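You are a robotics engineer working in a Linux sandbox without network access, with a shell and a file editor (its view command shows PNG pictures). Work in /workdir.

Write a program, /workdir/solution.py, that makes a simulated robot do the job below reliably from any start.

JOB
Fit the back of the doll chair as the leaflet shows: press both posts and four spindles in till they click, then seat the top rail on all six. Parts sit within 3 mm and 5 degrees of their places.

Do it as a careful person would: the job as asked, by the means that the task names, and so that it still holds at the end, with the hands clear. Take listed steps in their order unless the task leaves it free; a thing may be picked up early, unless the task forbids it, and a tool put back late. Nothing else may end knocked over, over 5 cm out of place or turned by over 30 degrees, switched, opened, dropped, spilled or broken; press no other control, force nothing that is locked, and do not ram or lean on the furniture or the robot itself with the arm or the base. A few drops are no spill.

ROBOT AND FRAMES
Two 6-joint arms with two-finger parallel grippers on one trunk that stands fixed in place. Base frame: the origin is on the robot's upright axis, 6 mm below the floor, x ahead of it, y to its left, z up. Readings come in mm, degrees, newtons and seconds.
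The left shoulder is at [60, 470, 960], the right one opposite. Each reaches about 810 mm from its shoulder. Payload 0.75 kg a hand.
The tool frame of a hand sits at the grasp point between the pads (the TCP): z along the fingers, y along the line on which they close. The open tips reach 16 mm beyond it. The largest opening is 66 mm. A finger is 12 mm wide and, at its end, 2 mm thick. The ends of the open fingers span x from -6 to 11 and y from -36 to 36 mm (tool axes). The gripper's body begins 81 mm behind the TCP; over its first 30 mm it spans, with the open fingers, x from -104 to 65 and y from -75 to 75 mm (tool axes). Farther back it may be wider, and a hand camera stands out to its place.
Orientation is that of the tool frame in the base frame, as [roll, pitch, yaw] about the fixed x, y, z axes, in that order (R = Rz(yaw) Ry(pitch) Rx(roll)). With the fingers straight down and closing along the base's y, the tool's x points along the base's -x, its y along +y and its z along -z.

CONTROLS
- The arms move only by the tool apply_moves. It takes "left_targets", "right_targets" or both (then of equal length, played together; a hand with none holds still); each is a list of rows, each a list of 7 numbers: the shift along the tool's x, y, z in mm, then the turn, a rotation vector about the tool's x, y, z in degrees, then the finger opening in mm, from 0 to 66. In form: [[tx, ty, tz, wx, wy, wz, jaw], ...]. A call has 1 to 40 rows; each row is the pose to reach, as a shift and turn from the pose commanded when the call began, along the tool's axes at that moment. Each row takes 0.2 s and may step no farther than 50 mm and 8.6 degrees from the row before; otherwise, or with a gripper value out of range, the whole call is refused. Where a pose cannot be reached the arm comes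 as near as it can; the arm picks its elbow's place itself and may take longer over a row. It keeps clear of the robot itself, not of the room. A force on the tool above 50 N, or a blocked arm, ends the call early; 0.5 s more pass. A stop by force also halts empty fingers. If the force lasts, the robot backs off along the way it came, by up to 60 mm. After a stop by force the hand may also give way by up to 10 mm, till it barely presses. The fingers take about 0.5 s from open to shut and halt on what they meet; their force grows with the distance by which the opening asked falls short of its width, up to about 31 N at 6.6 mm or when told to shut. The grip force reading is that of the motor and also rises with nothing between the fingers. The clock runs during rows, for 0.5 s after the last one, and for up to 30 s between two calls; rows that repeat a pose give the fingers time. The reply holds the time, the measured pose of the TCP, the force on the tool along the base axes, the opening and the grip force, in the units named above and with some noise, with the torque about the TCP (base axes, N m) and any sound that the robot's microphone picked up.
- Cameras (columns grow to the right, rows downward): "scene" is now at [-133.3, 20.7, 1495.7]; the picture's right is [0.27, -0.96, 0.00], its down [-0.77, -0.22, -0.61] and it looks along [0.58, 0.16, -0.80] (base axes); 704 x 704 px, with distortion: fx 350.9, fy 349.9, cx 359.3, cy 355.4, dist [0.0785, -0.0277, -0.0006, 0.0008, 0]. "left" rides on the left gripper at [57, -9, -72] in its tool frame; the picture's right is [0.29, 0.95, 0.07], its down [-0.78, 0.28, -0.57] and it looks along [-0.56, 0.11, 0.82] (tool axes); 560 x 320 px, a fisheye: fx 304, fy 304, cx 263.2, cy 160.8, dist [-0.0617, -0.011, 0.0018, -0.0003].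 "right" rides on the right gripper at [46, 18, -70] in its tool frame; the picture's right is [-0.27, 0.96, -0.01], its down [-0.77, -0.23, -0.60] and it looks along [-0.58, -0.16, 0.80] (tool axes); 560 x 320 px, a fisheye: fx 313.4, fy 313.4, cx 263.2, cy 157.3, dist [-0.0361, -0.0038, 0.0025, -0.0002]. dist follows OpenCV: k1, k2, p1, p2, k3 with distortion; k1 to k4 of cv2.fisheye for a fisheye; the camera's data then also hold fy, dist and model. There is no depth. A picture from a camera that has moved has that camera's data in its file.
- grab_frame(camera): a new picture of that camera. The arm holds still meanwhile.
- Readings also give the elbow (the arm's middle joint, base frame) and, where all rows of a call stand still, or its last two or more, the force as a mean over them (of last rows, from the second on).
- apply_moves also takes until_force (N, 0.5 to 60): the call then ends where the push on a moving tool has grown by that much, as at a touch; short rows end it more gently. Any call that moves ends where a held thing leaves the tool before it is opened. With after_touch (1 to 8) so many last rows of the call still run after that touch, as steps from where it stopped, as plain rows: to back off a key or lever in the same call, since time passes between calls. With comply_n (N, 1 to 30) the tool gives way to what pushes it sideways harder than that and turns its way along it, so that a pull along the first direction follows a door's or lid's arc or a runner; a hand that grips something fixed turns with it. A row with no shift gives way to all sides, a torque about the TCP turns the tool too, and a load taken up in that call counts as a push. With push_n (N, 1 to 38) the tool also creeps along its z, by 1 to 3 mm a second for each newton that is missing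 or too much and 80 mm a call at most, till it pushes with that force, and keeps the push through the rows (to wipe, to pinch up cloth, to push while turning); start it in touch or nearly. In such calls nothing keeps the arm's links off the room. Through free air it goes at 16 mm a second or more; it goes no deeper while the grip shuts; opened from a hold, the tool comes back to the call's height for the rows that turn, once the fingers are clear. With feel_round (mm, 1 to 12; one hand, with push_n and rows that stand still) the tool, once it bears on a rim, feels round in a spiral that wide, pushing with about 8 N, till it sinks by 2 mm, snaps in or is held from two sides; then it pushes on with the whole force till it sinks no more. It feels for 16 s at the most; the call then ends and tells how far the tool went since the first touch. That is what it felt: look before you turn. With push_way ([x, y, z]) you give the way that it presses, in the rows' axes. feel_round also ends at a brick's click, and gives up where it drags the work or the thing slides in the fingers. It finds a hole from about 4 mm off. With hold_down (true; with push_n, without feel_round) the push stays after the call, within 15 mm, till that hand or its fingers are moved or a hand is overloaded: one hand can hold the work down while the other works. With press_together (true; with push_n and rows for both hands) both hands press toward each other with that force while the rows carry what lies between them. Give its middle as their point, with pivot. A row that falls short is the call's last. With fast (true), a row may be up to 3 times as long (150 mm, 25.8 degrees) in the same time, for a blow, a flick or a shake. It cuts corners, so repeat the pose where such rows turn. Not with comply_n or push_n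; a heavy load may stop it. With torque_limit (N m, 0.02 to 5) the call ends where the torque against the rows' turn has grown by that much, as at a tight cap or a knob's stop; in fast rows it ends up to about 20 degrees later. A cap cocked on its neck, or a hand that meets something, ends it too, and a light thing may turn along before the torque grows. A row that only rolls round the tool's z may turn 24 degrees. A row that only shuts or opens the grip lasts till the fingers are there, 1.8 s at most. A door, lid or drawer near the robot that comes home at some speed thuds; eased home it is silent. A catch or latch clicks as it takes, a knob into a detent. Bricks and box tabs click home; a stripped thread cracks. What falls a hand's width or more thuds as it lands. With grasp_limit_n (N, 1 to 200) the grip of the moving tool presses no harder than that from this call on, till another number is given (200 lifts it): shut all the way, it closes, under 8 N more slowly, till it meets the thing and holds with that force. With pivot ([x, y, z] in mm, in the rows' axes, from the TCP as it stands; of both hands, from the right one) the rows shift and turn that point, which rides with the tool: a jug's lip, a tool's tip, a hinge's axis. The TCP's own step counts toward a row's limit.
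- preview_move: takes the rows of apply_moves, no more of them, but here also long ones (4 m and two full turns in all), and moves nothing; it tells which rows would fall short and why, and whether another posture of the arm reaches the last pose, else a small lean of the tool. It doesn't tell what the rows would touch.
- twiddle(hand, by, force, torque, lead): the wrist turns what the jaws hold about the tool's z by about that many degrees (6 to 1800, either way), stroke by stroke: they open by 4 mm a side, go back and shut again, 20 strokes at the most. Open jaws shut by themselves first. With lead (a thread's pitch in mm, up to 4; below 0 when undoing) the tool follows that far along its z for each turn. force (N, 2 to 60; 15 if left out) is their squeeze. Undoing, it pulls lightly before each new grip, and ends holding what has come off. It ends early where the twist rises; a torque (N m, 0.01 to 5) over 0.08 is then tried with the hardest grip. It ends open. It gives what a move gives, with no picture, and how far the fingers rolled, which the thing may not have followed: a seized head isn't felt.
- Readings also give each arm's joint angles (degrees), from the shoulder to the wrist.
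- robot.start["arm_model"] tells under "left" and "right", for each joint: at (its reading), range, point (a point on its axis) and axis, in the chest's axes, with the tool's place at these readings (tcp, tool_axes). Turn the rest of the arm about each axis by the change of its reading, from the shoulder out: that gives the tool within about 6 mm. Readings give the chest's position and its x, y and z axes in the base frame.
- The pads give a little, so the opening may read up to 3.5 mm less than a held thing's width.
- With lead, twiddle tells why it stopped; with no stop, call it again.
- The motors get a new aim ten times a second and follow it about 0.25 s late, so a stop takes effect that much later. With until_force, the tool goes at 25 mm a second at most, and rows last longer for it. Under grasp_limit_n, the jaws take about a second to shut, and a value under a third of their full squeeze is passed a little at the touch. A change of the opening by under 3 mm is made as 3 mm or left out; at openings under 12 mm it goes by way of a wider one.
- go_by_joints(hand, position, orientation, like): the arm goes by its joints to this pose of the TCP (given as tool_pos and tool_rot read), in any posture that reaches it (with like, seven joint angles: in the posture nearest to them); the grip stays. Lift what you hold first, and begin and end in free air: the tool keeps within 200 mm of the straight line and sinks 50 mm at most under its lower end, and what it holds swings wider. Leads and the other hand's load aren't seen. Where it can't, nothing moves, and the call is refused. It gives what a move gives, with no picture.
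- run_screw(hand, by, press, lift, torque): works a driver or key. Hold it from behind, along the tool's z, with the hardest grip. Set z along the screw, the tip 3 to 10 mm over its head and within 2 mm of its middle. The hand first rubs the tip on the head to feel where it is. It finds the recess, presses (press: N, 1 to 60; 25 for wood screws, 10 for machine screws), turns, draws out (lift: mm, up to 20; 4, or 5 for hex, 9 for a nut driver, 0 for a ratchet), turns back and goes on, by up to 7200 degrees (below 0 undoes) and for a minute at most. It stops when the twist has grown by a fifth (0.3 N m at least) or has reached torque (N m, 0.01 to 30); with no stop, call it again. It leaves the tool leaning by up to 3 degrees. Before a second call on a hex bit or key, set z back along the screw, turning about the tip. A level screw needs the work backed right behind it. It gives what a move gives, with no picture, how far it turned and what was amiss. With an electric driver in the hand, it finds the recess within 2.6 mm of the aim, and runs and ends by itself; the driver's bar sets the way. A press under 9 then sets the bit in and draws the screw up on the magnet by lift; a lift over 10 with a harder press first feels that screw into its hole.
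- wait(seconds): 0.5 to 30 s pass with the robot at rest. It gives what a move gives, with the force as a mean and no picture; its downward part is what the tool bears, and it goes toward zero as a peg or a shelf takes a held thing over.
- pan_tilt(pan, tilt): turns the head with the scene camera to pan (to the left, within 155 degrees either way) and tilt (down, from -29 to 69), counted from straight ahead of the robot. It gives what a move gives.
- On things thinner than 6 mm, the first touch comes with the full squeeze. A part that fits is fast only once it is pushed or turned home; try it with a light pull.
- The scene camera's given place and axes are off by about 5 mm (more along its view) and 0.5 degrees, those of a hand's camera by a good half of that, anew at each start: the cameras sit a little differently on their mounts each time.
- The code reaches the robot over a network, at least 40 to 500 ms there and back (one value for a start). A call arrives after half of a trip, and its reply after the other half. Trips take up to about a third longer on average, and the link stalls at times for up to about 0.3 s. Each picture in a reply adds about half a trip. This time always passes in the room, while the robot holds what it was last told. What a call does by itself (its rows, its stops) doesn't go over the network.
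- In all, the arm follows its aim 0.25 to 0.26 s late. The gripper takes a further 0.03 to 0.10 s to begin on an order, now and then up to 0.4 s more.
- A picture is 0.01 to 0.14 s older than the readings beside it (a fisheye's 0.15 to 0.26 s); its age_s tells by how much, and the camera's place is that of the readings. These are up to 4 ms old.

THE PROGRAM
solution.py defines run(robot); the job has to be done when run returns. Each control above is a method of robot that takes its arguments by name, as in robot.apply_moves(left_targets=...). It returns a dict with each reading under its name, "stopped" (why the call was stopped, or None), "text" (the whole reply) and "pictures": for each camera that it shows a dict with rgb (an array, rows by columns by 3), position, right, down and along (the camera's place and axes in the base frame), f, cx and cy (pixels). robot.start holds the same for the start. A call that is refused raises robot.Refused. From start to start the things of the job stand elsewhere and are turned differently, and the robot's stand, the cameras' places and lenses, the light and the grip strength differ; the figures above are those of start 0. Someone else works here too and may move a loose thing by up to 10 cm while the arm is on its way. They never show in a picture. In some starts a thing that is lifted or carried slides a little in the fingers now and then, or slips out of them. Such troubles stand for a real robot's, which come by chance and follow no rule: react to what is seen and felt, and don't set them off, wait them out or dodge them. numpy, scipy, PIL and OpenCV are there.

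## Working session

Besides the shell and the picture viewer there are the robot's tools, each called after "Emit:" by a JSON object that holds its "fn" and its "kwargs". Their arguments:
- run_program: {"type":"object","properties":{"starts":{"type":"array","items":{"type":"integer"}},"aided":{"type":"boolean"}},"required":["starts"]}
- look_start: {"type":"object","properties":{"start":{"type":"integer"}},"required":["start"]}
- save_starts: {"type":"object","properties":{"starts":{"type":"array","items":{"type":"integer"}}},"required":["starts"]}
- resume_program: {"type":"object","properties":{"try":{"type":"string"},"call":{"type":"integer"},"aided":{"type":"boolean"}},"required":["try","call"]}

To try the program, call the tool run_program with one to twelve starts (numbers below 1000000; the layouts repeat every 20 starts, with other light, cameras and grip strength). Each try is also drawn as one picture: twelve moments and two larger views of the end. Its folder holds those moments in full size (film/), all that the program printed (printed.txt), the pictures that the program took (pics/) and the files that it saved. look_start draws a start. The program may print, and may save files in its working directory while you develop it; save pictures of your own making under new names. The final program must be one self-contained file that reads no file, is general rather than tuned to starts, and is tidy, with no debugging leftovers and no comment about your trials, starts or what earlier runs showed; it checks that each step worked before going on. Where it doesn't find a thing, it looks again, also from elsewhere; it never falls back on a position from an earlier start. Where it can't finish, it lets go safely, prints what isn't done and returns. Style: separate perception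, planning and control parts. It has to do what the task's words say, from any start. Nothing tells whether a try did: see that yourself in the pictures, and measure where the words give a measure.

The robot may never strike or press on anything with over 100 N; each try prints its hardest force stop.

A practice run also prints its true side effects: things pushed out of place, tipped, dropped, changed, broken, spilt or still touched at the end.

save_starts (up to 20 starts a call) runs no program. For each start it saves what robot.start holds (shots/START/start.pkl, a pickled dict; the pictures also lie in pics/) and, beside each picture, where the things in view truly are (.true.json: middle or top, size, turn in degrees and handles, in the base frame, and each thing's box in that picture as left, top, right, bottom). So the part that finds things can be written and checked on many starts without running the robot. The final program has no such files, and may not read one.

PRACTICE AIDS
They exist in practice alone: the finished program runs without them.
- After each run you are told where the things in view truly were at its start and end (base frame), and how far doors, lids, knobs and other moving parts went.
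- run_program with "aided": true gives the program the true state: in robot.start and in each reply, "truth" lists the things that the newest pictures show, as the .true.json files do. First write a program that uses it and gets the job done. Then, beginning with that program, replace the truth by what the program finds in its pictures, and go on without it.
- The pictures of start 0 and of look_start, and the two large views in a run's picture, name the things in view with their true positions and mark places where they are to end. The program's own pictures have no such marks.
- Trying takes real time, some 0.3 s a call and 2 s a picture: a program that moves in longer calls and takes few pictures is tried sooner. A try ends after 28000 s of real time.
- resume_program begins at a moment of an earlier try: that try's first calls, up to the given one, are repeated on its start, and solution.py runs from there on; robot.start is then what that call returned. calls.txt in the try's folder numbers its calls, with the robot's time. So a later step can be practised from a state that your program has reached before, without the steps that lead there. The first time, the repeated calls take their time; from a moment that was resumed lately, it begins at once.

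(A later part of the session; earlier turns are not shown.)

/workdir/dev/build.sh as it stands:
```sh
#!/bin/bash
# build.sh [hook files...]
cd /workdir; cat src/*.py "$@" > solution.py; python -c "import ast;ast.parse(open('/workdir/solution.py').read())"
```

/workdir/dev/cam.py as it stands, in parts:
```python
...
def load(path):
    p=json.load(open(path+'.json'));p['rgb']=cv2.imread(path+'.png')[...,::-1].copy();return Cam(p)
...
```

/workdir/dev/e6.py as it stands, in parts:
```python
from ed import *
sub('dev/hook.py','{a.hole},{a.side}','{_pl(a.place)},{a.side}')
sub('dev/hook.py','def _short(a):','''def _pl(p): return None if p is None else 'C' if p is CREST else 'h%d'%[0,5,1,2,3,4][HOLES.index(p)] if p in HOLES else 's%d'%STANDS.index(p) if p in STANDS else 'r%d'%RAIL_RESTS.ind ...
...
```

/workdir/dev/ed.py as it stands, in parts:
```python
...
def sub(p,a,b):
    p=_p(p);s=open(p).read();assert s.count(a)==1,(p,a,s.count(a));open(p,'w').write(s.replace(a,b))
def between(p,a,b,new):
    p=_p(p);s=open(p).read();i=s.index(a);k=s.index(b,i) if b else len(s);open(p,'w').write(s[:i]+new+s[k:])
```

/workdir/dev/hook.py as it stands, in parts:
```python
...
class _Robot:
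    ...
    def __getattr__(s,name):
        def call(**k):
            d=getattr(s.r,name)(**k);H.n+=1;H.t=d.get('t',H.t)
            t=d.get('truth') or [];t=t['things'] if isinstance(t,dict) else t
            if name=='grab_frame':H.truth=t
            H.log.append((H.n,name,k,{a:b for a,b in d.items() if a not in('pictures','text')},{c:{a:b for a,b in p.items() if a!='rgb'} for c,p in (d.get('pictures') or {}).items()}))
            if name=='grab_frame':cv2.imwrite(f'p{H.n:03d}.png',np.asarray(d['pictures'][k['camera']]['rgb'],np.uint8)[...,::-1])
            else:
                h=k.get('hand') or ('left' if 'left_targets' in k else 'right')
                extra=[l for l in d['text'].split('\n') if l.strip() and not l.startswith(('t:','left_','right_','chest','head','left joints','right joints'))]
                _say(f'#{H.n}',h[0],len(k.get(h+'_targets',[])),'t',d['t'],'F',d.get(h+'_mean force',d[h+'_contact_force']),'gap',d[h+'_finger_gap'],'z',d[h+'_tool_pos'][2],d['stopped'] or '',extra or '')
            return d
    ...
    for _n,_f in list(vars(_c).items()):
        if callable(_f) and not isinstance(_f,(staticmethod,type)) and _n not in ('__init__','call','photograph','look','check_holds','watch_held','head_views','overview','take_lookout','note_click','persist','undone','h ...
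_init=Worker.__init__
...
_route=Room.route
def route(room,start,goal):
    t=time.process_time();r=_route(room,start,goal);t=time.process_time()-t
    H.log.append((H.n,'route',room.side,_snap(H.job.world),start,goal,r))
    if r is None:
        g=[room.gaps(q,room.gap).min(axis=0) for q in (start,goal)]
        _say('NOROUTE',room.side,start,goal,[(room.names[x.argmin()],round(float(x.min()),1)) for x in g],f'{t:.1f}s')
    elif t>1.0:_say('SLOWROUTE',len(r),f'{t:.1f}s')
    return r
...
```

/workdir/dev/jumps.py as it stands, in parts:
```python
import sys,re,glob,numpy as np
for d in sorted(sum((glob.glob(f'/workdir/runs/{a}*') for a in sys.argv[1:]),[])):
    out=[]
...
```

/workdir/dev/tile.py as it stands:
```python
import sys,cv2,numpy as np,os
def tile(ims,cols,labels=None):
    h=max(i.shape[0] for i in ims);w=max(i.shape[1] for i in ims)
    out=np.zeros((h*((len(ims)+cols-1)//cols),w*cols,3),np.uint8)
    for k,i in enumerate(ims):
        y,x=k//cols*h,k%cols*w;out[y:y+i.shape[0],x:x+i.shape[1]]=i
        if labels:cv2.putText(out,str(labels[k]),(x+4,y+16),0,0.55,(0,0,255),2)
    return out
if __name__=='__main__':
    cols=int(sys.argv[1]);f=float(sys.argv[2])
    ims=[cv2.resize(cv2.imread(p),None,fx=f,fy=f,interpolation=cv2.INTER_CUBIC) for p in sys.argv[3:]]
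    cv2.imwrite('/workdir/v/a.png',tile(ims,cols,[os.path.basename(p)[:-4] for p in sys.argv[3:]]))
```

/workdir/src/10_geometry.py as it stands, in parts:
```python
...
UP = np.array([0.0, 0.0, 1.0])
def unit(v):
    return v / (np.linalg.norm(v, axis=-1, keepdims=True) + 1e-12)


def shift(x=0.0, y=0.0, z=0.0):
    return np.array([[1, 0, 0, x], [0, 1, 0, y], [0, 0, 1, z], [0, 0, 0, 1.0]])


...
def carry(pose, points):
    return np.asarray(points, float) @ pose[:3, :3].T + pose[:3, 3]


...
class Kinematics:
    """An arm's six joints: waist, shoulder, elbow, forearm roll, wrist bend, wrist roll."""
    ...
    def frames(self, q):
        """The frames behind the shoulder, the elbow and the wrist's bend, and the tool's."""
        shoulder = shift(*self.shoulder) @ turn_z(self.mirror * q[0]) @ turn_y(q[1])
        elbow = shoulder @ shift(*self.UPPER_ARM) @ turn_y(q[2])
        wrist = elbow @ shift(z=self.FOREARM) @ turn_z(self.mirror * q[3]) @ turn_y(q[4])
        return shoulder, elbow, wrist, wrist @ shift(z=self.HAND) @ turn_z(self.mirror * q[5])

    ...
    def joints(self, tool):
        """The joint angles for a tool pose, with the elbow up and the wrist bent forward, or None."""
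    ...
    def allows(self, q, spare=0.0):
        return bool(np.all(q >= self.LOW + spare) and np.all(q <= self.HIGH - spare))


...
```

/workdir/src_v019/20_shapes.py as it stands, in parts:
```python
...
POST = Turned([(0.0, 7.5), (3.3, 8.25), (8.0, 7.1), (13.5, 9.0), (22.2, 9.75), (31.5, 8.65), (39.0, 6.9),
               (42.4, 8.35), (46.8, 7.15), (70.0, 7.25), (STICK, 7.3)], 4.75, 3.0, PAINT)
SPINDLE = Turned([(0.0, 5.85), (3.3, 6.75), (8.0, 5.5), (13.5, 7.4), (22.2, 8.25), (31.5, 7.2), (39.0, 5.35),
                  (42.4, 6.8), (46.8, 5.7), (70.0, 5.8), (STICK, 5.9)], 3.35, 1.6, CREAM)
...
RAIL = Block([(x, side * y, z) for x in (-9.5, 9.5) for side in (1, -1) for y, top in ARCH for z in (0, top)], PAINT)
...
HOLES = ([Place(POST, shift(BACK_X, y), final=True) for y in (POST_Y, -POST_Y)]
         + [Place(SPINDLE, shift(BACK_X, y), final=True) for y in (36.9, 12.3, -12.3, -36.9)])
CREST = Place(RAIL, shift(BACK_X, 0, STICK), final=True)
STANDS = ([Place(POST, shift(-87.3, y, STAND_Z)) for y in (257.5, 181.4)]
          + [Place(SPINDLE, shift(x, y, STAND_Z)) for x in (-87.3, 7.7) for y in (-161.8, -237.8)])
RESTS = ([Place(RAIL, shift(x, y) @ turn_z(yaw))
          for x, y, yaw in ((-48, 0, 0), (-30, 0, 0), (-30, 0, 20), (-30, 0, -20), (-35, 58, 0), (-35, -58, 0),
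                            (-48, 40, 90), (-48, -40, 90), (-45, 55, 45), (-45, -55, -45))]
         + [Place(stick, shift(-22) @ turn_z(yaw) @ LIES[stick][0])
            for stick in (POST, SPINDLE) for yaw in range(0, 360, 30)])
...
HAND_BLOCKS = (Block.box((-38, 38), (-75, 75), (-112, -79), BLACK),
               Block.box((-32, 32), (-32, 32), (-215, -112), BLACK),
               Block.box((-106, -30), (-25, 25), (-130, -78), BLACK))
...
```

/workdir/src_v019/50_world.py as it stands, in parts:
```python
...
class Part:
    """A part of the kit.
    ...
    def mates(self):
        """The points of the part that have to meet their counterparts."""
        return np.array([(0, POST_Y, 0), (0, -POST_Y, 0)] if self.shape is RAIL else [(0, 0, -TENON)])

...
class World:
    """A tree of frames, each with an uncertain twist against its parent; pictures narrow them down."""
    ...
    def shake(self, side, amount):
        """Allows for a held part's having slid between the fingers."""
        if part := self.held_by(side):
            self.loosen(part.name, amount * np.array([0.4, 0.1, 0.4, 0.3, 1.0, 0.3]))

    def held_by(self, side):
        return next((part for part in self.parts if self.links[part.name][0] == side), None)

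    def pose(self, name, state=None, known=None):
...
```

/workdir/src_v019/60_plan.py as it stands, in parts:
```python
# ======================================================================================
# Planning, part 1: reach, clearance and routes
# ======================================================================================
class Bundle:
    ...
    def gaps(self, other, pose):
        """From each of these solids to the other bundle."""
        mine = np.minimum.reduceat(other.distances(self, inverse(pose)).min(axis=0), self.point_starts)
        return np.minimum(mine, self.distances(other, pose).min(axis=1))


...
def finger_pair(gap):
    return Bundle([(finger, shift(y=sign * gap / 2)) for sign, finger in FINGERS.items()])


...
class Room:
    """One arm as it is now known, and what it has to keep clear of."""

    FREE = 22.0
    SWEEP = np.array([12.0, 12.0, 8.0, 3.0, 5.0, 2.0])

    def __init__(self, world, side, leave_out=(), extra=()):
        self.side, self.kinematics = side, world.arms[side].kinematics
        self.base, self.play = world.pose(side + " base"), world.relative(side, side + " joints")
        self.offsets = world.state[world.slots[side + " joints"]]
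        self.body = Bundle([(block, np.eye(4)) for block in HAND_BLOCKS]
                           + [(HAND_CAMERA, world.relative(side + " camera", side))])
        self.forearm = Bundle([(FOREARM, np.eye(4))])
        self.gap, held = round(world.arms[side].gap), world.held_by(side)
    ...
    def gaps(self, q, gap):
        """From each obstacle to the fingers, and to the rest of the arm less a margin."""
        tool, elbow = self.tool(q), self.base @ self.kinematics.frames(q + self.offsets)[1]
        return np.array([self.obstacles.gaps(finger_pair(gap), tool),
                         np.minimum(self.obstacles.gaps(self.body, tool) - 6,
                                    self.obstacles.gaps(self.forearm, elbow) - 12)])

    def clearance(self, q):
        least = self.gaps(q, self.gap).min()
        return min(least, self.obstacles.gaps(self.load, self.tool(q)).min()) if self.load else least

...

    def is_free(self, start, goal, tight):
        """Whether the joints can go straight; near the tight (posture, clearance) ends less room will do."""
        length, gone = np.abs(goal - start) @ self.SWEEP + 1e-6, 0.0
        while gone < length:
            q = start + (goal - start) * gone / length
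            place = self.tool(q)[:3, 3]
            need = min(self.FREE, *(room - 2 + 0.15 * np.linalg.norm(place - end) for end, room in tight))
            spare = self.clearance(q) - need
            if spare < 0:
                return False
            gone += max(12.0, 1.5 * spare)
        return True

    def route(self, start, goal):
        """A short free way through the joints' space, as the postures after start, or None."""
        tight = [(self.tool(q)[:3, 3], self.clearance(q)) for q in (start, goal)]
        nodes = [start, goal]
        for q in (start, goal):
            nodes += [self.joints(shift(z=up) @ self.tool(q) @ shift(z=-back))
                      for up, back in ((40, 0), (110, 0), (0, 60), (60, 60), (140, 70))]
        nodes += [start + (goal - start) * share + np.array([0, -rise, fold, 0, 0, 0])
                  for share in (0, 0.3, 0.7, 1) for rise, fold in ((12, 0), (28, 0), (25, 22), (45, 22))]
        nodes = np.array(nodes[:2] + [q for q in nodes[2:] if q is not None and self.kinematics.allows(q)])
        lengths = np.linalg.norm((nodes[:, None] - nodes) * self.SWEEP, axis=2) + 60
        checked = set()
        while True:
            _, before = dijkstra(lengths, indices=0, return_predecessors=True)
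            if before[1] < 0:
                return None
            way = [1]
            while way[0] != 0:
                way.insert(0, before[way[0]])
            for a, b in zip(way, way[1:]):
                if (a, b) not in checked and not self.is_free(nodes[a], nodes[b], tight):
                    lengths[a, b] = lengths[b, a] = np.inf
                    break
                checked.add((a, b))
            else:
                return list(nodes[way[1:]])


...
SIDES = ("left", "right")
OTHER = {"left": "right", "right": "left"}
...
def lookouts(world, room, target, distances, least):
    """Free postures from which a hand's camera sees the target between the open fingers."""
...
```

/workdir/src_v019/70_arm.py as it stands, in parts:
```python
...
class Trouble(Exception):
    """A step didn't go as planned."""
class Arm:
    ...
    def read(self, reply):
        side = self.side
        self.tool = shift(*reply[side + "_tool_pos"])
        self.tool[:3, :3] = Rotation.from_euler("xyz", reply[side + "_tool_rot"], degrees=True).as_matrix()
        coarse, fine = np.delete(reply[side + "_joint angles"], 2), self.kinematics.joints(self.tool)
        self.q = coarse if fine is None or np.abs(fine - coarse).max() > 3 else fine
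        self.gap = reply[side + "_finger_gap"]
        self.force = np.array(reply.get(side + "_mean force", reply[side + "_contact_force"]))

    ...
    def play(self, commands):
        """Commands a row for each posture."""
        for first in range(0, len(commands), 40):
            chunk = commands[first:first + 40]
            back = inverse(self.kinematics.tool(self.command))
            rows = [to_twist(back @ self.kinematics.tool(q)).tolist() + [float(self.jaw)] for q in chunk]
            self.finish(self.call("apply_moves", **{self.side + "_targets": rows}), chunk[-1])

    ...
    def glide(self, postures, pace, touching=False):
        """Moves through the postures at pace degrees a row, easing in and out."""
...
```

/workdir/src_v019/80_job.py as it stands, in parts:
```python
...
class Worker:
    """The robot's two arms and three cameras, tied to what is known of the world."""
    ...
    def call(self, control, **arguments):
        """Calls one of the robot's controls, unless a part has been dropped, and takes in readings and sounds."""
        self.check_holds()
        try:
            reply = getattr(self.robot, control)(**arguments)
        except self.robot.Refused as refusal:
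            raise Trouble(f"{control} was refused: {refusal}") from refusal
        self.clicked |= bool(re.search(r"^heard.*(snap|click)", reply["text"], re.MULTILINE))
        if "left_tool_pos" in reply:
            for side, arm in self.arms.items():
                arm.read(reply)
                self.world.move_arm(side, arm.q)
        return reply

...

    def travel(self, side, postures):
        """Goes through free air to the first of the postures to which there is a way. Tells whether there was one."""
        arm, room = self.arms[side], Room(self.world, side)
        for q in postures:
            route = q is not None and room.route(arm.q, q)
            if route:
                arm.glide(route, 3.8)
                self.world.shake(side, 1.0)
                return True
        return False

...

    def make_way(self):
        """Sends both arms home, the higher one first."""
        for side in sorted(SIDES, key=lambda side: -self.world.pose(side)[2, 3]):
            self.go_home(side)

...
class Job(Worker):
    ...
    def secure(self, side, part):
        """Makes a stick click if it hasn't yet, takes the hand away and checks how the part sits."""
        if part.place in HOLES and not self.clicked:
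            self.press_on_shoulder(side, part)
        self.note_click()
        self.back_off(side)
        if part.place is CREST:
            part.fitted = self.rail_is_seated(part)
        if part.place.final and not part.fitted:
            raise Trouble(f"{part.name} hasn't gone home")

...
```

```bash
cd /workdir && for s in 42005 33009; do echo == $s; grep -n -m2 -B14 NOROUTE runs/020_start$s/trace.txt | cut -c1-230; done; grep -h NOROUTE runs/020_start42005/trace.txt | cut -c1-230; grep -c SLOWROUTE runs/020*/trace.txt;  grep -h NOROUTE runs/020_start3[18]*/trace.txt | cut -c1-230
```

```text
== 42005
645-              #260 r 19 t 579.7 F [-4.6, -9.9, -7.2] gap 65.5 z 1093.3  
646-              = True
647-            #261 right kit fit 224/284 s3.9 board [432.  -51.3 866.8] -11.9 0.9784 chair [ 0.1 -0.3 -0.2] (0.5s)
648-            #261 right top rail fit 64/118 s0.6  pinch z27.7 y0.2 d-0.7 dip 73.9 0.1 miss [[-39.0, -23.9, -60.9], [-168.7, 105.6, -58.7]] lean [ 0.9 -0.4] doubt 0.75 (0.1s)
649-            = fit 64/118 s0.6
650-        > slide left [395.8  -4.1 920.4] [#261 t580]
651-          #262 l 7 t 583.0 F [12.7, -21.3, 1.2] gap 17.8 z 919.3  
652-      > enter left r6 [-48.  40.   0.] [#262 t583]
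653-        > measure left r6 [-48.  40.   0.] [#262 t583]
654-          > check_grasp left r6 [-48.  40.   0.] [#262 t583]
655-            #263 left kit fit 80/92 s0.6 board [432.  -51.2 866.8] -11.9 0.9784 chair [ 0.  -0.3 -0.2] (0.1s)
656-            #263 left top rail False  pinch z27.7 y0.2 d-0.9 dip 73.9 0.1 miss [[-36.5, -24.3, -74.5], [-166.3, 104.7, -74.3]] lean [ 0.1 -0. ] doubt 0.69 (0.1s)
657-            > watch right top rail .. [#263 t583]
658-              > travel right .. [#263 t583]
659:                NOROUTE right [60.64 -2.5  88.42  0.04 76.6   7.85] [ 84.38  56.91  46.51 -54.1   91.11 109.43] [('left hand', 44.7), ('left hand', 26.2)] 1.3s
--
701-        #284 l 3 t 636.5 F [-3.05, 5.75, -2.2] gap 17.8 z 898.6  
702-      > let_go left r6 [-48.  40.   0.] [#284 t636]
703-        #285 l 2 t 637.9 F [1.02, -1.4, -0.97] gap 31.8 z 898.6  
704-    > secure left top rail [#285 t638]
705-      > back_off left [#285 t638]
706-        > slide left [381.1   0.8 952.9] 1.5 [#285 t638]
707-          #286 l 9 t 640.5 F [1.3, 0.5, -5.8] gap 31.8 z 954.5  
708-  > advance [#286 t640]
709-    > review [#286 t640]
710-      #287 scene check 7 fit 161/191 s1.6
711-      > spot_loose_parts [#287 t640]
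712-    > approach Step(top rail,C,right,z27 y0 d58 c2.0) [#287 t640]
713-      > go_home left [#287 t640]
714-        > travel left .. [#287 t640]
715:          NOROUTE left [ 59.95  38.19  54.39 -14.32  77.94  47.53] [ 23.1  -25.82 108.99   2.45  74.38 -14.53] [('right hand', 18.7), ('robot', 139.1)] 0.0s
== 33009
485-              = True
486-            #200 left kit fit 463/478 s4.9 board [459.6  95.7 873.8] 11.0 1.0149 chair [ 0.  -0.1 -0. ] (0.1s)
487-            #200 left spindle 4 fit 66/67 s0.6  pinch z55.7 y-0.0 d-0.2 dip 31.0 -2.0 miss [[-0.1, 1.9, 19.8]] lean [-0.4 -1.9] doubt 1.57 (0.1s)
488-            = fit 66/67 s0.6
489-          > watch left spindle 4 .. [#200 t409]
490-            > travel left .. [#200 t409]
491-              SLOWROUTE 3 1.0s
492-              #201 l 38 t 419.9 F [-0.1, -10.0, 1.2] gap 65.9 z 941.5  
493-              = True
494-            #202 left kit fit 383/433 s9.6 board [459.5  95.6 873.8] 10.9 1.0150 chair [ 0.   0.1 -0. ] (0.4s)
495-            #202 left spindle 4 fit 25/27 s2.1  pinch z56.0 y0.0 d-0.2 dip 31.2 -0.3 miss [[0.9, 0.1, 19.5]] lean [-1.2 -0.3] doubt 0.57 (0.1s)
496-            = fit 25/27 s2.1
497-          > watch left spindle 4 .. [#202 t420]
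498-            > travel left .. [#202 t420]
499:              NOROUTE left [ 84.98  37.11  73.96 -53.67  87.04 113.17] [ 14.63  44.79  37.48  35.5  100.37 -92.53] [('right hand', 21.4), ('table', 24.1)] 0.0s
500:              NOROUTE left [ 84.98  37.11  73.96 -53.67  87.04 113.17] [ 12.86  28.16  81.46  52.56  70.14 -99.49] [('right hand', 21.4), ('post 2', 24.5)] 0.0s
                NOROUTE right [60.64 -2.5  88.42  0.04 76.6   7.85] [ 84.38  56.91  46.51 -54.1   91.11 109.43] [('left hand', 44.7), ('left hand', 26.2)] 1.3s
          NOROUTE left [ 59.95  38.19  54.39 -14.32  77.94  47.53] [ 23.1  -25.82 108.99   2.45  74.38 -14.53] [('right hand', 18.7), ('robot', 139.1)] 0.0s
          NOROUTE left [ 60.    38.2   54.46 -14.32  78.02  47.59] [ 23.1  -25.82 108.99   2.45  74.38 -14.53] [('right hand', 18.3), ('robot', 139.1)] 0.0s
          NOROUTE left [ 59.99  38.17  54.5  -14.32  78.    47.59] [ 23.1  -25.82 108.99   2.45  74.38 -14.53] [('right hand', 18.3), ('robot', 139.1)] 0.0s
          NOROUTE left [ 59.99  38.17  54.48 -14.32  78.02  47.59] [ 23.1  -25.82 108.99   2.45  74.38 -14.53] [('right hand', 18.2), ('robot', 139.1)] 0.0s
          NOROUTE left [ 60.    38.2   54.44 -14.32  78.04  47.59] [ 23.1  -25.82 108.99   2.45  74.38 -14.53] [('right hand', 18.2), ('robot', 139.1)] 0.0s
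          NOROUTE left [ 60.    38.2   54.44 -14.32  78.04  47.59] [ 23.1  -25.82 108.99   2.45  74.38 -14.53] [('right hand', 18.2), ('robot', 139.1)] 0.0s
          NOROUTE left [ 60.    38.2   54.44 -14.32  78.04  47.59] [ 23.1  -25.82 108.99   2.45  74.38 -14.53] [('right hand', 18.2), ('robot', 139.1)] 0.0s
        NOROUTE left [ 60.    38.2   54.44 -14.32  78.04  47.59] [ 23.1  -25.82 108.99   2.45  74.38 -14.53] [('right hand', 18.2), ('robot', 139.1)] 0.0s
        NOROUTE left [ 60.    38.2   54.44 -14.32  78.04  47.59] [ 23.1  -25.82 108.99   2.45  74.38 -14.53] [('right hand', 18.2), ('robot', 139.1)] 0.0s
        NOROUTE left [ 60.    38.2   54.44 -14.32  78.04  47.59] [ 23.1  -25.82 108.99   2.45  74.38 -14.53] [('right hand', 18.2), ('robot', 139.1)] 0.0s
        NOROUTE left [ 60.    38.2   54.44 -14.32  78.04  47.59] [ 23.1  -25.82 108.99   2.45  74.38 -14.53] [('right hand', 18.2), ('robot', 139.1)] 0.0s
        NOROUTE left [ 60.    38.2   54.44 -14.32  78.04  47.59] [ 23.1  -25.82 108.99   2.45  74.38 -14.53] [('right hand', 18.2), ('robot', 139.1)] 0.0s
        NOROUTE left [ 60.    38.2   54.44 -14.32  78.04  47.59] [ 23.1  -25.82 108.99   2.45  74.38 -14.53] [('right hand', 18.2), ('robot', 139.1)] 0.0s
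        NOROUTE left [ 60.    38.2   54.44 -14.32  78.04  47.59] [ 23.1  -25.82 108.99   2.45  74.38 -14.53] [('right hand', 18.2), ('robot', 139.1)] 0.0s
runs/020_start31001/trace.txt:0
runs/020_start33009/trace.txt:1
runs/020_start38019/trace.txt:0
runs/020_start42005/trace.txt:1
```

```bash
cd /workdir && cat > dev/wl.py <<'E'
exec(open('/workdir/dev/lib.py').read())
_ALL=HOLES+STANDS+RESTS+[CREST,None]
class FakeArm:
    def __init__(s,side,q,gap): s.side=side;s.q=q;s.gap=gap;s.kinematics=Kinematics(side);s.tool=s.kinematics.tool(q);s.jaw=gap
def restore(sn):
    w=World.__new__(World)
    w.arms={h:FakeArm(h,sn['postures'][h],sn['gaps'][h]) for h in SIDES}
    w.state,w.covariance,w.slots,w.links,w.postures,w.gains=sn['state'],sn['cov'],sn['slots'],sn['links'],sn['postures'],sn['gains']
    w.parts=[];w.pictures={}
    for d in sn['parts']:
        p=Part(d['name'],{'p':POST,'s':SPINDLE,'t':RAIL}[d['name'][0]]);vars(p).update(d);p.place=_ALL[d['place']];w.parts.append(p)
    return w
def routes(d):
    return [e for e in pickle.load(open(d+'/log.pkl','rb')) if e[1]=='route']
E
cat > dev/r1.py <<'E'
exec(open('/workdir/dev/wl.py').read())
for d in ('runs/020_start42005','runs/020_start33009'):
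    e=[e for e in routes(d) if e[6] is None][1]
    w=restore(e[3]);side=e[2];room=Room(w,side);start,goal=e[4:6]
    print(d,side,w.postures,w.pose('left')[:3,3],w.pose('right')[:3,3])
    def who(q):
        tool, elbow = room.tool(q), room.base @ room.kinematics.frames(q + room.offsets)[1]
        g=np.array([room.obstacles.gaps(finger_pair(room.gap), tool),room.obstacles.gaps(room.body, tool) - 6,room.obstacles.gaps(room.forearm, elbow) - 12])
        o=np.argsort(g,axis=None)[:3]
        return [(('fing','body','fore')[k//g.shape[1]],room.names[k%g.shape[1]],int(k%g.shape[1]),round(float(g.flat[k]),1)) for k in o]
    print(who(start))
    for up,back in ((10,0),(20,0),(40,0),(0,10),(0,30),(0,60)):
        print(up,back,who(room.joints(shift(z=up)@room.tool(start)@shift(z=-back))))
    for dx,dy in ((-30,0),(30,0),(0,30),(-30,30)):
        print('xy',dx,dy,who(room.joints(shift(dx,dy)@room.tool(start))))
    o=OTHER[side];print('other home',Room(w,o).route(w.postures[o],Room(w,o).joints(Worker.HOMES[o])))
E
python dev/r1.py
```

```text
runs/020_start42005 left {'left': array([ 59.95,  38.19,  54.39, -14.32,  77.94,  47.53]), 'right': array([ 85.46,  36.59,  84.65, -61.67,  67.95, 117.55])} [381.16  -0.3  955.83] [267.93  14.32 900.16]
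[('body', 'right hand', 4, 18.7), ('fing', 'top rail', 17, 30.0), ('fore', 'right hand', 4, 50.9)]
10 0 [('body', 'right hand', 4, 13.4), ('fing', 'top rail', 17, 39.6), ('fing', 'right hand', 4, 54.4)]
20 0 [('body', 'right hand', 4, 13.2), ('fing', 'top rail', 17, 48.6), ('fing', 'right hand', 4, 51.5)]
40 0 [('body', 'right hand', 4, 28.2), ('fing', 'right hand', 4, 56.0), ('fore', 'right hand', 4, 64.7)]
0 10 [('body', 'right hand', 4, 11.5), ('fing', 'top rail', 17, 40.0), ('fing', 'right hand', 4, 52.4)]
0 30 [('body', 'right hand', 4, 15.3), ('fing', 'right hand', 4, 48.5), ('fing', 'top rail', 17, 58.0)]
0 60 [('body', 'right hand', 4, 33.8), ('fing', 'right hand', 4, 51.5), ('fore', 'right hand', 4, 70.4)]
xy -30 0 [('body', 'right hand', 4, -5.9), ('fing', 'right hand', 4, 34.5), ('fing', 'top rail', 17, 34.7)]
xy 30 0 [('fing', 'top rail', 17, 28.4), ('body', 'right hand', 4, 42.7), ('fore', 'right hand', 4, 50.9)]
xy 0 30 [('body', 'right hand', 4, 17.8), ('fing', 'top rail', 17, 32.3), ('fore', 'right hand', 4, 53.6)]
xy -30 30 [('body', 'right hand', 4, -5.8), ('fing', 'right hand', 4, 33.1), ('fing', 'top rail', 17, 36.8)]
other home [array([ 91.47,  33.12,  83.95, -58.34,  74.53, 116.3 ]), array([ 85.46,  -8.41, 106.65, -61.67,  67.95, 117.55]), array([ 21.81, -27.  , 109.77,   7.64,  71.11, -12.18])]
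runs/020_start33009 left {'left': array([ 84.98,  37.11,  73.96, -53.67,  87.04, 113.17]), 'right': array([ 57.63,  49.11,  51.67, -48.85,  30.7 ,  54.48])} [261.37   2.27 944.15] [511.55  90.66 955.57]
[('body', 'right hand', 6, 21.4), ('fing', 'right hand', 6, 38.6), ('fore', 'right hand', 6, 62.5)]
10 0 [('body', 'right hand', 6, 16.0), ('fing', 'right hand', 6, 32.4), ('fore', 'right hand', 6, 59.7)]
20 0 [('body', 'right hand', 6, 10.0), ('fing', 'right hand', 6, 26.7), ('fore', 'right hand', 6, 59.7)]
40 0 [('body', 'right hand', 6, 6.7), ('fing', 'right hand', 6, 15.3), ('fing', 'right hand', 3, 57.8)]
0 10 [('body', 'right hand', 6, 22.3), ('fing', 'right hand', 6, 38.2), ('fore', 'right hand', 6, 69.1)]
0 30 [('body', 'right hand', 6, 27.6), ('fing', 'right hand', 6, 38.6), ('fore', 'right hand', 6, 72.8)]
0 60 [('body', 'right hand', 6, 27.8), ('fing', 'right hand', 6, 45.5), ('fing', 'right hand', 3, 79.6)]
xy -30 0 [('body', 'right hand', 6, 35.3), ('fing', 'right hand', 6, 50.4), ('body', 'robot', 21, 74.4)]
xy 30 0 [('body', 'right hand', 6, -3.9), ('fing', 'right hand', 6, 32.4), ('body', 'right hand', 3, 42.0)]
xy 0 30 [('body', 'right hand', 6, 26.0), ('fing', 'right hand', 6, 42.6), ('body', 'right hand', 3, 55.8)]
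xy -30 30 [('body', 'right hand', 6, 42.8), ('fing', 'right hand', 6, 56.0), ('body', 'robot', 21, 77.4)]
other home None
```

View /workdir/runs/020_start42005/film.png

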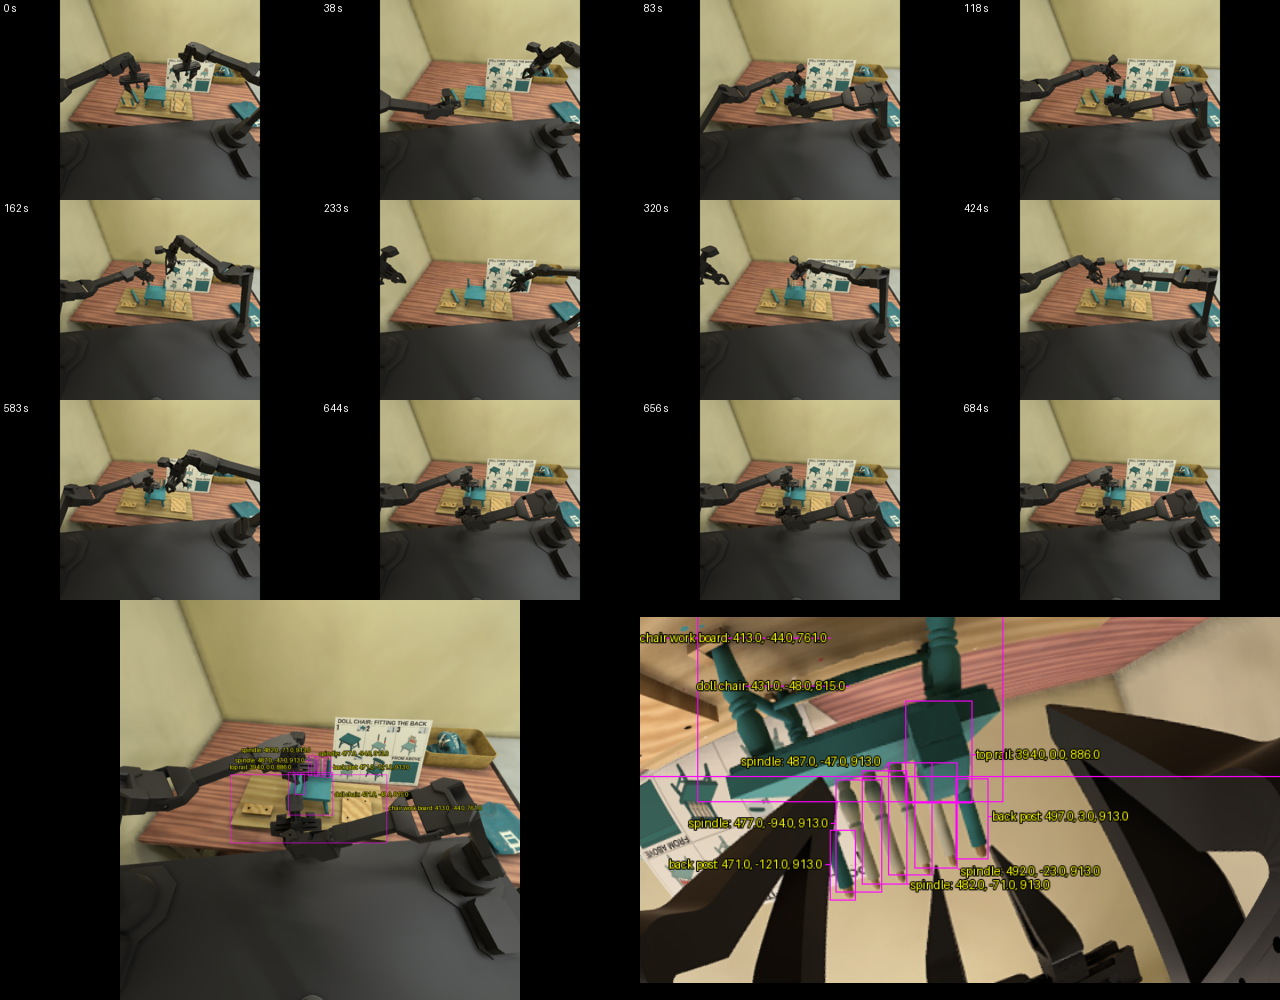

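```bash
cd /workdir && cat > dev/r2.py <<'E'
# builds a set of hard two-hand situations: watcher at any lookout, worker where it ends up
exec(open('/workdir/dev/wl.py').read())
rng=np.random.default_rng(0);out=[]
for d in sorted(glob.glob('runs/014_*')+glob.glob('runs/020_*')):
    L=[e for e in pickle.load(open(d+'/log.pkl','rb')) if e[1]=='world']
    for a,b in zip(L,L[1:]):
        if b[2]!='scene' or a[2]=='scene' or 'chair' not in a[3]['links']: continue
        w=restore(a[3]);side=next((h for h in SIDES if w.held_by(h)),None)
        if not side: continue
        part=w.held_by(side);o=OTHER[side]
        later=[("later",block,tool) for tool in (w.pose(side),w.pose(side)@shift(z=-55)) for block in HAND_BLOCKS]
        room=Room(w,o,extra=later)
        target=carry(w.pose(part.name),part.mates.mean(axis=0))+(18+(-15 if part.shape is RAIL else 25))*UP
        qs=list(lookouts(w,room,target,(160,185,215,250,300,360),18))
        for q in [b[3]['postures'][o]]+[qs[k] for k in rng.permutation(len(qs))[:4]]:
            sn=dict(b[3]);sn['postures']={**sn['postures'],o:q};out.append((d,b[0],side,sn))
pickle.dump(out,open('dev/hard.pkl','wb'));print(len(out))
E
cat > dev/r3.py <<'E'
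exec(open('/workdir/dev/wl.py').read())
S=pickle.load(open('dev/hard.pkl','rb'));res=[];T=[];Ln=[]
for d,n,side,sn in S:
    w=restore(sn);r=[]
    for h in (side,OTHER[side]):
        room=Room(w,h);t=time.process_time();x=room.route(w.postures[h],room.joints(Worker.HOMES[h]),*map(int,sys.argv[1:]));T.append(time.process_time()-t);r.append(x is not None)
        if x:Ln.append(np.abs(np.diff([w.postures[h]]+x,axis=0)*(1,1,.8,.35,.6,.35)).max(axis=1).sum())
        elif len(sys.argv)>1:g=room.gaps(w.postures[h],room.gap).min(axis=0);print(d,n,h==side,room.names[g.argmin()],g.min())
    res.append(r)
res=np.array(res);print('n',len(res),'worker stuck',(~res[:,0]).sum(),'watcher stuck',(~res[:,1]).sum(),'both',(~res.any(axis=1)).sum(),'time',np.mean(T),np.max(T),'length',np.mean(Ln),np.max(Ln))
E
time python dev/r2.py; time python dev/r3.py
```

```text
510
n 510 worker stuck 16 watcher stuck 5 both 0 time 0.017389785507843113 0.363254929 length 55.841014571177645 111.2594847453092
real	0m5.922s
user	0m5.734s
sys	0m0.092s

real	0m20.205s
user	0m20.356s
sys	0m0.048s
```

```bash
cd /workdir && cat dev/ed.py && python - <<'E'
p='src/60_plan.py'
s=open(p).read()
a=s.index('    def is_free(self, start, goal, tight):')
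b=s.index('# ======================================================================================\n# Planning, part 2')
new='''    def is_free(self, start, goal, tight):
        """Whether the joints can go straight; near the tight (place, clearance) ends less room will do."""
        length, gone = np.abs(goal - start) @ self.SWEEP + 1e-6, 0.0
        while gone < length:
            q = start + (goal - start) * gone / length
            place = self.tool(q)[:3, 3]
            need = min(self.FREE, *(room - 2 + 0.15 * np.linalg.norm(place - end) for end, room in tight))
            spare = self.clearance(q) - need
            if spare < 0:
                return False
            gone += max(12.0, 1.5 * spare)
        return True

    def ways_out(self, q):
        """Postures that may lead away from q: step by step toward more room, and up or back from there."""
        steps = [q]
        while len(steps) < 5 and self.clearance(steps[-1]) < 2 * self.FREE:
            near = [self.joints(shift(*20 * way) @ self.tool(steps[-1])) for way in self.WAYS]
            steps.append(max((step for step in near if step is not None), key=self.clearance, default=q))
        return steps[1:] + [self.joints(shift(z=up) @ self.tool(steps[k]) @ shift(z=-back))
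                            for k in {0, len(steps) - 1}
                            for up, back in ((40, 0), (110, 0), (0, 60), (60, 60), (140, 70))]

    def shortest(self, nodes, tight, verdicts):
        """The shortest free way from the first node to the second, or None. verdicts keeps what was checked."""
        lengths = np.linalg.norm((nodes[:, None] - nodes) * self.SWEEP, axis=2) + 60
        while True:
            for (a, b), free in verdicts.items():
                if not free:
                    lengths[a, b] = lengths[b, a] = np.inf
            _, before = dijkstra(lengths, indices=0, return_predecessors=True)
            if before[1] < 0:
                return None
            way = [1]
            while way[0] != 0:
                way.insert(0, before[way[0]])
            for a, b in zip(way, way[1:]):
                if (a, b) not in verdicts:
                    verdicts[a, b] = self.is_free(nodes[a], nodes[b], tight)
                if not verdicts[a, b]:
                    break
            else:
                return list(nodes[way[1:]])

    def route(self, start, goal, rounds=1):
        """A short free way through the joints' space, as the postures after start, or None.

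        Each further round scatters more postures to go by.
        """
        tight = [(self.tool(q)[:3, 3], min(self.clearance(q), 16.0)) for q in (start, goal)]
        more = self.ways_out(start) + self.ways_out(goal)
        more += [start + (goal - start) * share + np.array([0, -rise, fold, 0, 0, 0])
                 for share in (0, 0.3, 0.7, 1) for rise, fold in ((12, 0), (28, 0), (25, 22), (45, 22))]
        nodes, verdicts, chance = [start, goal], {}, np.random.default_rng()
        for _ in range(rounds):
            nodes += [q for q in more if q is not None and self.kinematics.allows(q) and self.is_free(q, q, tight)]
            if way := self.shortest(np.array(nodes), tight, verdicts):
                return way
            more = [q + spread * chance.normal(size=6) / self.SWEEP
                    for q in (start, goal) for spread in np.geomspace(15, 200, 20)]
        return None


'''
s=s[:a]+new+s[b:]
s=s.replace('''    SWEEP = np.array([12.0, 12.0, 8.0, 3.0, 5.0, 2.0])
''','''    SWEEP = np.array([12.0, 12.0, 8.0, 3.0, 5.0, 2.0])  # mm that a degree of each joint may move the arm
    WAYS = unit(np.array([way for way in itertools.product((-1, 0, 1), repeat=3) if any(way)]))
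''')
open(p,'w').write(s)
E
time python dev/r3.py 1
```

```text
import glob
def _p(p): return glob.glob(f'/workdir/src/{p}*')[0] if p[0].isdigit() else '/workdir/'+p
def sub(p,a,b):
    p=_p(p);s=open(p).read();assert s.count(a)==1,(p,a,s.count(a));open(p,'w').write(s.replace(a,b))
def between(p,a,b,new):
    p=_p(p);s=open(p).read();i=s.index(a);k=s.index(b,i) if b else len(s);open(p,'w').write(s[:i]+new+s[k:])
runs/014_start16006 162 False left hand 37.793457
runs/014_start21012 266 True spindle 4 6.6415634
n 510 worker stuck 1 watcher stuck 1 both 0 time 0.055120592366666624 0.7347379229999973 length 55.51474652766664 111.17869247903803
real	0m58.721s
user	0m58.890s
sys	0m0.028s
```

```bash
cd /workdir && python - <<'E'
import sys;sys.path.insert(0,'dev')
from ed import *
between('60','    def shortest(self','# ======================================================================================\n# Planning, part 2','''    def shortest(self, nodes, tight):
        """The shortest free way from the first node to the second, or None."""
        lengths = np.linalg.norm((nodes[:, None] - nodes) * self.SWEEP, axis=2) + 60
        checked = set()
        while True:
            _, before = dijkstra(lengths, indices=0, return_predecessors=True)
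            if before[1] < 0:
                return None
            way = [1]
            while way[0] != 0:
                way.insert(0, before[way[0]])
            for a, b in zip(way, way[1:]):
                if (a, b) not in checked and not self.is_free(nodes[a], nodes[b], tight):
                    lengths[a, b] = lengths[b, a] = np.inf
                    break
                checked.add((a, b))
            else:
                return list(nodes[way[1:]])

    def route(self, start, goal, rounds):
        """A short free way through the joints' space, as the postures after start, or None.

        Each further round scatters more postures to go by, and asks for less room near the ends.
        """
        stations = self.ways_out(start) + self.ways_out(goal)
        stations += [start + (goal - start) * share + np.array([0, -rise, fold, 0, 0, 0])
                     for share in (0, 0.3, 0.7, 1) for rise, fold in ((12, 0), (28, 0), (25, 22), (45, 22))]
        for number in range(rounds):
            tight = [(self.tool(q)[:3, 3], min(self.clearance(q), 24 - 4 * number)) for q in (start, goal)]
            stations = [q for q in stations
                        if q is not None and self.kinematics.allows(q) and self.is_free(q, q, tight)]
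            if way := self.shortest(np.array([start, goal, *stations]), tight):
                return way
            stations += [q + np.random.default_rng().normal(0, spread / self.SWEEP)
                         for q in (start, goal) for spread in np.geomspace(10, 200, 24)]
        return None


''')
E
time python dev/r3.py 1;time python dev/r3.py 4
```

```text
runs/014_start16006 162 False left hand 37.793457
runs/014_start21012 266 True spindle 4 6.6415634
runs/020_start42005 208 True spindle 3 21.069183
n 510 worker stuck 2 watcher stuck 1 both 0 time 0.05381277964509799 0.6526748510000004 length 55.616296670186415 111.17869247903803
n 510 worker stuck 0 watcher stuck 0 both 0 time 0.05540900414215691 2.114610942999999 length 55.72256425434949 112.5240712112273
real	0m57.311s
user	0m57.448s
sys	0m0.048s

real	0m58.897s
user	0m59.035s
sys	0m0.052s
```

```bash
cd /workdir && cat > dev/r4.py <<'E'
# least distance between the two arms at the end of each call
exec(open('/workdir/dev/wl.py').read())
for d in sorted(sum((glob.glob(f'runs/{a}*') for a in sys.argv[1:]),[])):
    w=None;low=[]
    for e in pickle.load(open(d+'/log.pkl','rb')):
        if e[1]=='world' and 'chair' in e[3]['links']: w=restore(e[3])
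        if e[1]=='apply_moves' and w:
            r=e[3]
            if np.linalg.norm(np.subtract(r['left_tool_pos'],r['right_tool_pos']))>330: continue
            w.postures={h:np.delete(r[h+'_joint angles'],2) for h in SIDES}
            for h in SIDES:w.arms[h].gap=r[h+'_finger_gap']
            room=Room(w,'left');g=room.gaps(w.postures['left'],room.gap).min(axis=0)
            low.append((round(float(min(x for x,n in zip(g,room.names) if n.startswith('right'))),1),e[0]))
    print(d,sorted(low)[:1],sum(x<12 for x,_ in low))
E
python dev/r4.py 014 020
```

```text
runs/014_start13000 [(12.4, 109)] 0
runs/014_start14002 [(17.5, 281)] 0
runs/014_start15003 [(17.7, 308)] 0
runs/014_start16006 [(-0.9, 118)] 10
runs/014_start17007 [(16.3, 275)] 0
runs/014_start18008 [(26.2, 81)] 0
runs/014_start19011 [(11.1, 36)] 5
runs/014_start20014 [(16.7, 125)] 0
runs/014_start21012 [(3.2, 160)] 31
runs/014_start22005 [(18.6, 29)] 0
runs/014_start23013 [(19.2, 142)] 0
runs/014_start24017 [(17.1, 276)] 0
runs/020_start31001 [(15.7, 248)] 0
runs/020_start33009 [(5.6, 234)] 2
runs/020_start38019 [(-17.1, 55)] 15
runs/020_start42005 [(14.8, 145)] 0
```

```bash
cd /workdir && for x in 020_start38019:55 014_start16006:118 014_start21012:160 020_start33009:234 014_start19011:36; do echo == $x; grep -E "> (press_on_shoulder|back_off|travel|enter|press |let_go|settle|slide)|#${x#*:} [lr] " runs/${x%:*}/trace.txt | grep -B3 -m1 -E "#${x#*:} [lr] " | cut -c1-150; done; grep -E "^ *#(4[6-9]|5[0-9]|6[0-2]) [lr] " runs/020_start38019/trace.txt | sed 's/^ *//' | cut -c1-110
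```

```text
== 020_start38019:55
        > press left [518.8  12.9 973.1] 40 [#43 t104]
      > back_off left [#54 t118]
        > slide left [ 491.4   23.1 1020.1] 1.5 [#54 t118]
          #55 l 11 t 121.1 F [16.0, -19.3, 3.7] gap 19.2 z 1021.1  
== 014_start16006:118
        > press left [555.8 139.9 990.6] 43 [#111 t251]
      > back_off left [#117 t259]
        > slide left [ 509.4  129.5 1017.2] 1.5 [#117 t259]
          #118 l 9 t 261.9 F [11.3, -14.3, -1.9] gap 16.6 z 1005.0  
== 014_start21012:160
        > slide left [595.8  91.1 969.3] 0.6 [#151 t295]
        > settle left [595.8  91.1 969.3] .. 0.8 5 [#152 t298]
        > press left [595.8  91.1 964.8] 43 [#156 t302]
          #160 l 3 t 307.0 F [-3.87, 4.36, 11.19] gap 5.3 z 960.4  
== 020_start33009:234
      > back_off right [#231 t459]
        > slide right [ 467.5   64.3 1011.6] 1.5 [#231 t459]
        > travel left .. [#233 t463]
    #234 l 3 t 465.0 F [0.22, -0.19, -2.76] gap 65.9 z 940.7  
== 014_start19011:36
        > settle left [486.   28.9 955.7] [[42.0, -0.7, 63.7]] 0.5 [#28 t80]
        > slide left [485.8  29.  942.9] 0.3 [#33 t84]
      > press left [485.8  29.  940.4] 11 [#35 t87]
        #36 l 3 t 89.4 F [8.88, -10.25, 2.59] gap 15.4 z 937.7  
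#46 l 3 t 107.8 F [4.26, -5.19, 6.15] gap 8.3 z 975.9  
#47 l 3 t 109.1 F [12.7, -15.7, 15.06] gap 8.3 z 975.6  
#48 l 3 t 110.3 F [5.39, -7.26, 15.85] gap 8.3 z 975.5  
#49 l 3 t 111.6 F [4.84, -5.95, 21.29] gap 8.3 z 975.4  
#50 l 3 t 112.9 F [9.65, -11.19, 25.15] gap 8.3 z 975.3  
#51 l 3 t 114.2 F [5.29, -6.75, 23.4] gap 8.3 z 975.1  
#52 l 3 t 115.5 F [-20.32, 22.27, 25.95] gap 8.3 z 973.4  ['heard: snap']
#53 l 4 t 117.0 F [4.58, -5.83, 5.74] gap 8.3 z 974.5  
#54 l 2 t 118.2 F [8.67, -10.27, 3.74] gap 19.2 z 974.6  
#55 l 11 t 121.1 F [16.0, -19.3, 3.7] gap 19.2 z 1021.1  
#57 r 25 t 127.6 F [8.4, 4.7, 7.1] gap 66.0 z 1110.4  
#58 l 2 t 128.9 F [16.66, -19.76, 3.58] gap 38.2 z 1020.6  
#59 l 25 t 134.7 F [2.5, 0.6, 5.1] gap 38.2 z 893.6  
#61 l 11 t 138.3 F [1.8, 0.6, 5.8] gap 38.2 z 842.5  
```

```bash
cd /workdir && python - <<'E'
import sys;sys.path.insert(0,'dev')
from ed import *
between('80','    def travel(self','    def make_way','''    def travel(self, side, postures, rounds=1):
        """Goes through free air to the first of the postures to which there is a way. Tells whether there was one."""
        arm, room = self.arms[side], Room(self.world, side)
        for q in postures:
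            route = q is not None and room.route(arm.q, q, rounds)
            if route:
                arm.glide(route, 3.8)
                self.world.shake(side, 1.0)
                return True
        return False

    def travel_to(self, side, tool):
        if not self.travel(side, [Room(self.world, side).joints(tool)], rounds=4):
            raise Trouble(f"there is no free way for the {side} arm")

    def gets_home(self, side):
        arm = self.arms[side]
        home = arm.kinematics.joints(self.HOMES[side])
        return np.abs(arm.q - home).max() < 12 or self.travel(side, [home], rounds=4)

    def go_home(self, side):
        """Sends an arm home; if it is hemmed in, the other one goes first."""
        if not (self.gets_home(side) or (self.gets_home(OTHER[side]) and self.gets_home(side))):
            raise Trouble(f"the {side} arm is hemmed in")

''')
sub('80','''        if part.place in HOLES and not self.clicked:
            self.press_on_shoulder''','''        if part.place in HOLES and not self.clicked and self.gets_home(OTHER[side]):
            self.press_on_shoulder''')
sub('dev/hook.py','''def route(room,start,goal):
    t=time.process_time();r=_route(room,start,goal)''','''def route(room,start,goal,rounds):
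    t=time.process_time();r=_route(room,start,goal,rounds)''')
sub('dev/hook.py',"'check_holds',","'check_holds','gets_home',")
E
dev/build.sh dev/hook.py; python - <<'E'
import sys;sys.path.insert(0,'/workdir/dev')
import cv2,numpy as np
d='/workdir/runs/020_start42005/'
ims=[cv2.imread(d+f) for f in ('o261_right.jpg','o263_left.jpg')]
cv2.imwrite('/workdir/v/rail_weak.png',cv2.resize(np.vstack(ims),None,fx=.8,fy=.8,interpolation=cv2.INTER_AREA))
E
grep -hE "#[0-9]+ (left|right) (top rail|post|spindle).*(False|None)" runs/020*/trace.txt runs/015*/trace.txt | sed 's/^ *//' | cut -c1-110
```

```text
#210 left spindle 4 None  pinch z56.0 y0.2 d-0.2 dip 31.2 -0.0 miss [[0.2, 0.5, 1.3]] lean [-0.1 -0.2] doubt 2
#26 right post 1 None  pinch z56.3 y0.1 d-0.2 dip 56.4 1.5 miss [[-0.3, -1.3, 19.3]] lean [-0.9  2. ] doubt 0.
#35 right post 1 None  pinch z56.0 y-0.1 d-0.1 dip 55.9 0.4 miss [[0.7, -0.1, 1.1]] lean [-0.  -0.2] doubt 2.5
#259 left top rail False  pinch z27.4 y0.2 d-0.3 dip 74.2 0.1 miss [[-38.5, 105.8, -60.0], [-168.2, -23.9, -58
#263 left top rail False  pinch z27.7 y0.2 d-0.9 dip 73.9 0.1 miss [[-36.5, -24.3, -74.5], [-166.3, 104.7, -74
#258 right spindle 1 None  pinch z72.5 y0.1 d-0.1 dip 24.2 -0.1 miss [[0.5, -0.5, 0.8]] lean [-0.  -0.1] doubt
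#290 right spindle 2 None  pinch z72.1 y-0.1 d-1.6 dip 22.6 -0.3 miss [[7.9, 1.0, 15.8]] lean [-3.5 -1. ] doub
#292 right spindle 2 None  pinch z72.1 y-0.1 d-1.6 dip 22.6 -0.3 miss [[7.9, 1.0, 15.8]] lean [-3.5 -1. ] doub
#298 right spindle 2 None  pinch z72.1 y-0.1 d-1.6 dip 22.6 -0.3 miss [[0.3, 0.6, 13.8]] lean [ 0.3 -0.1] doub
```

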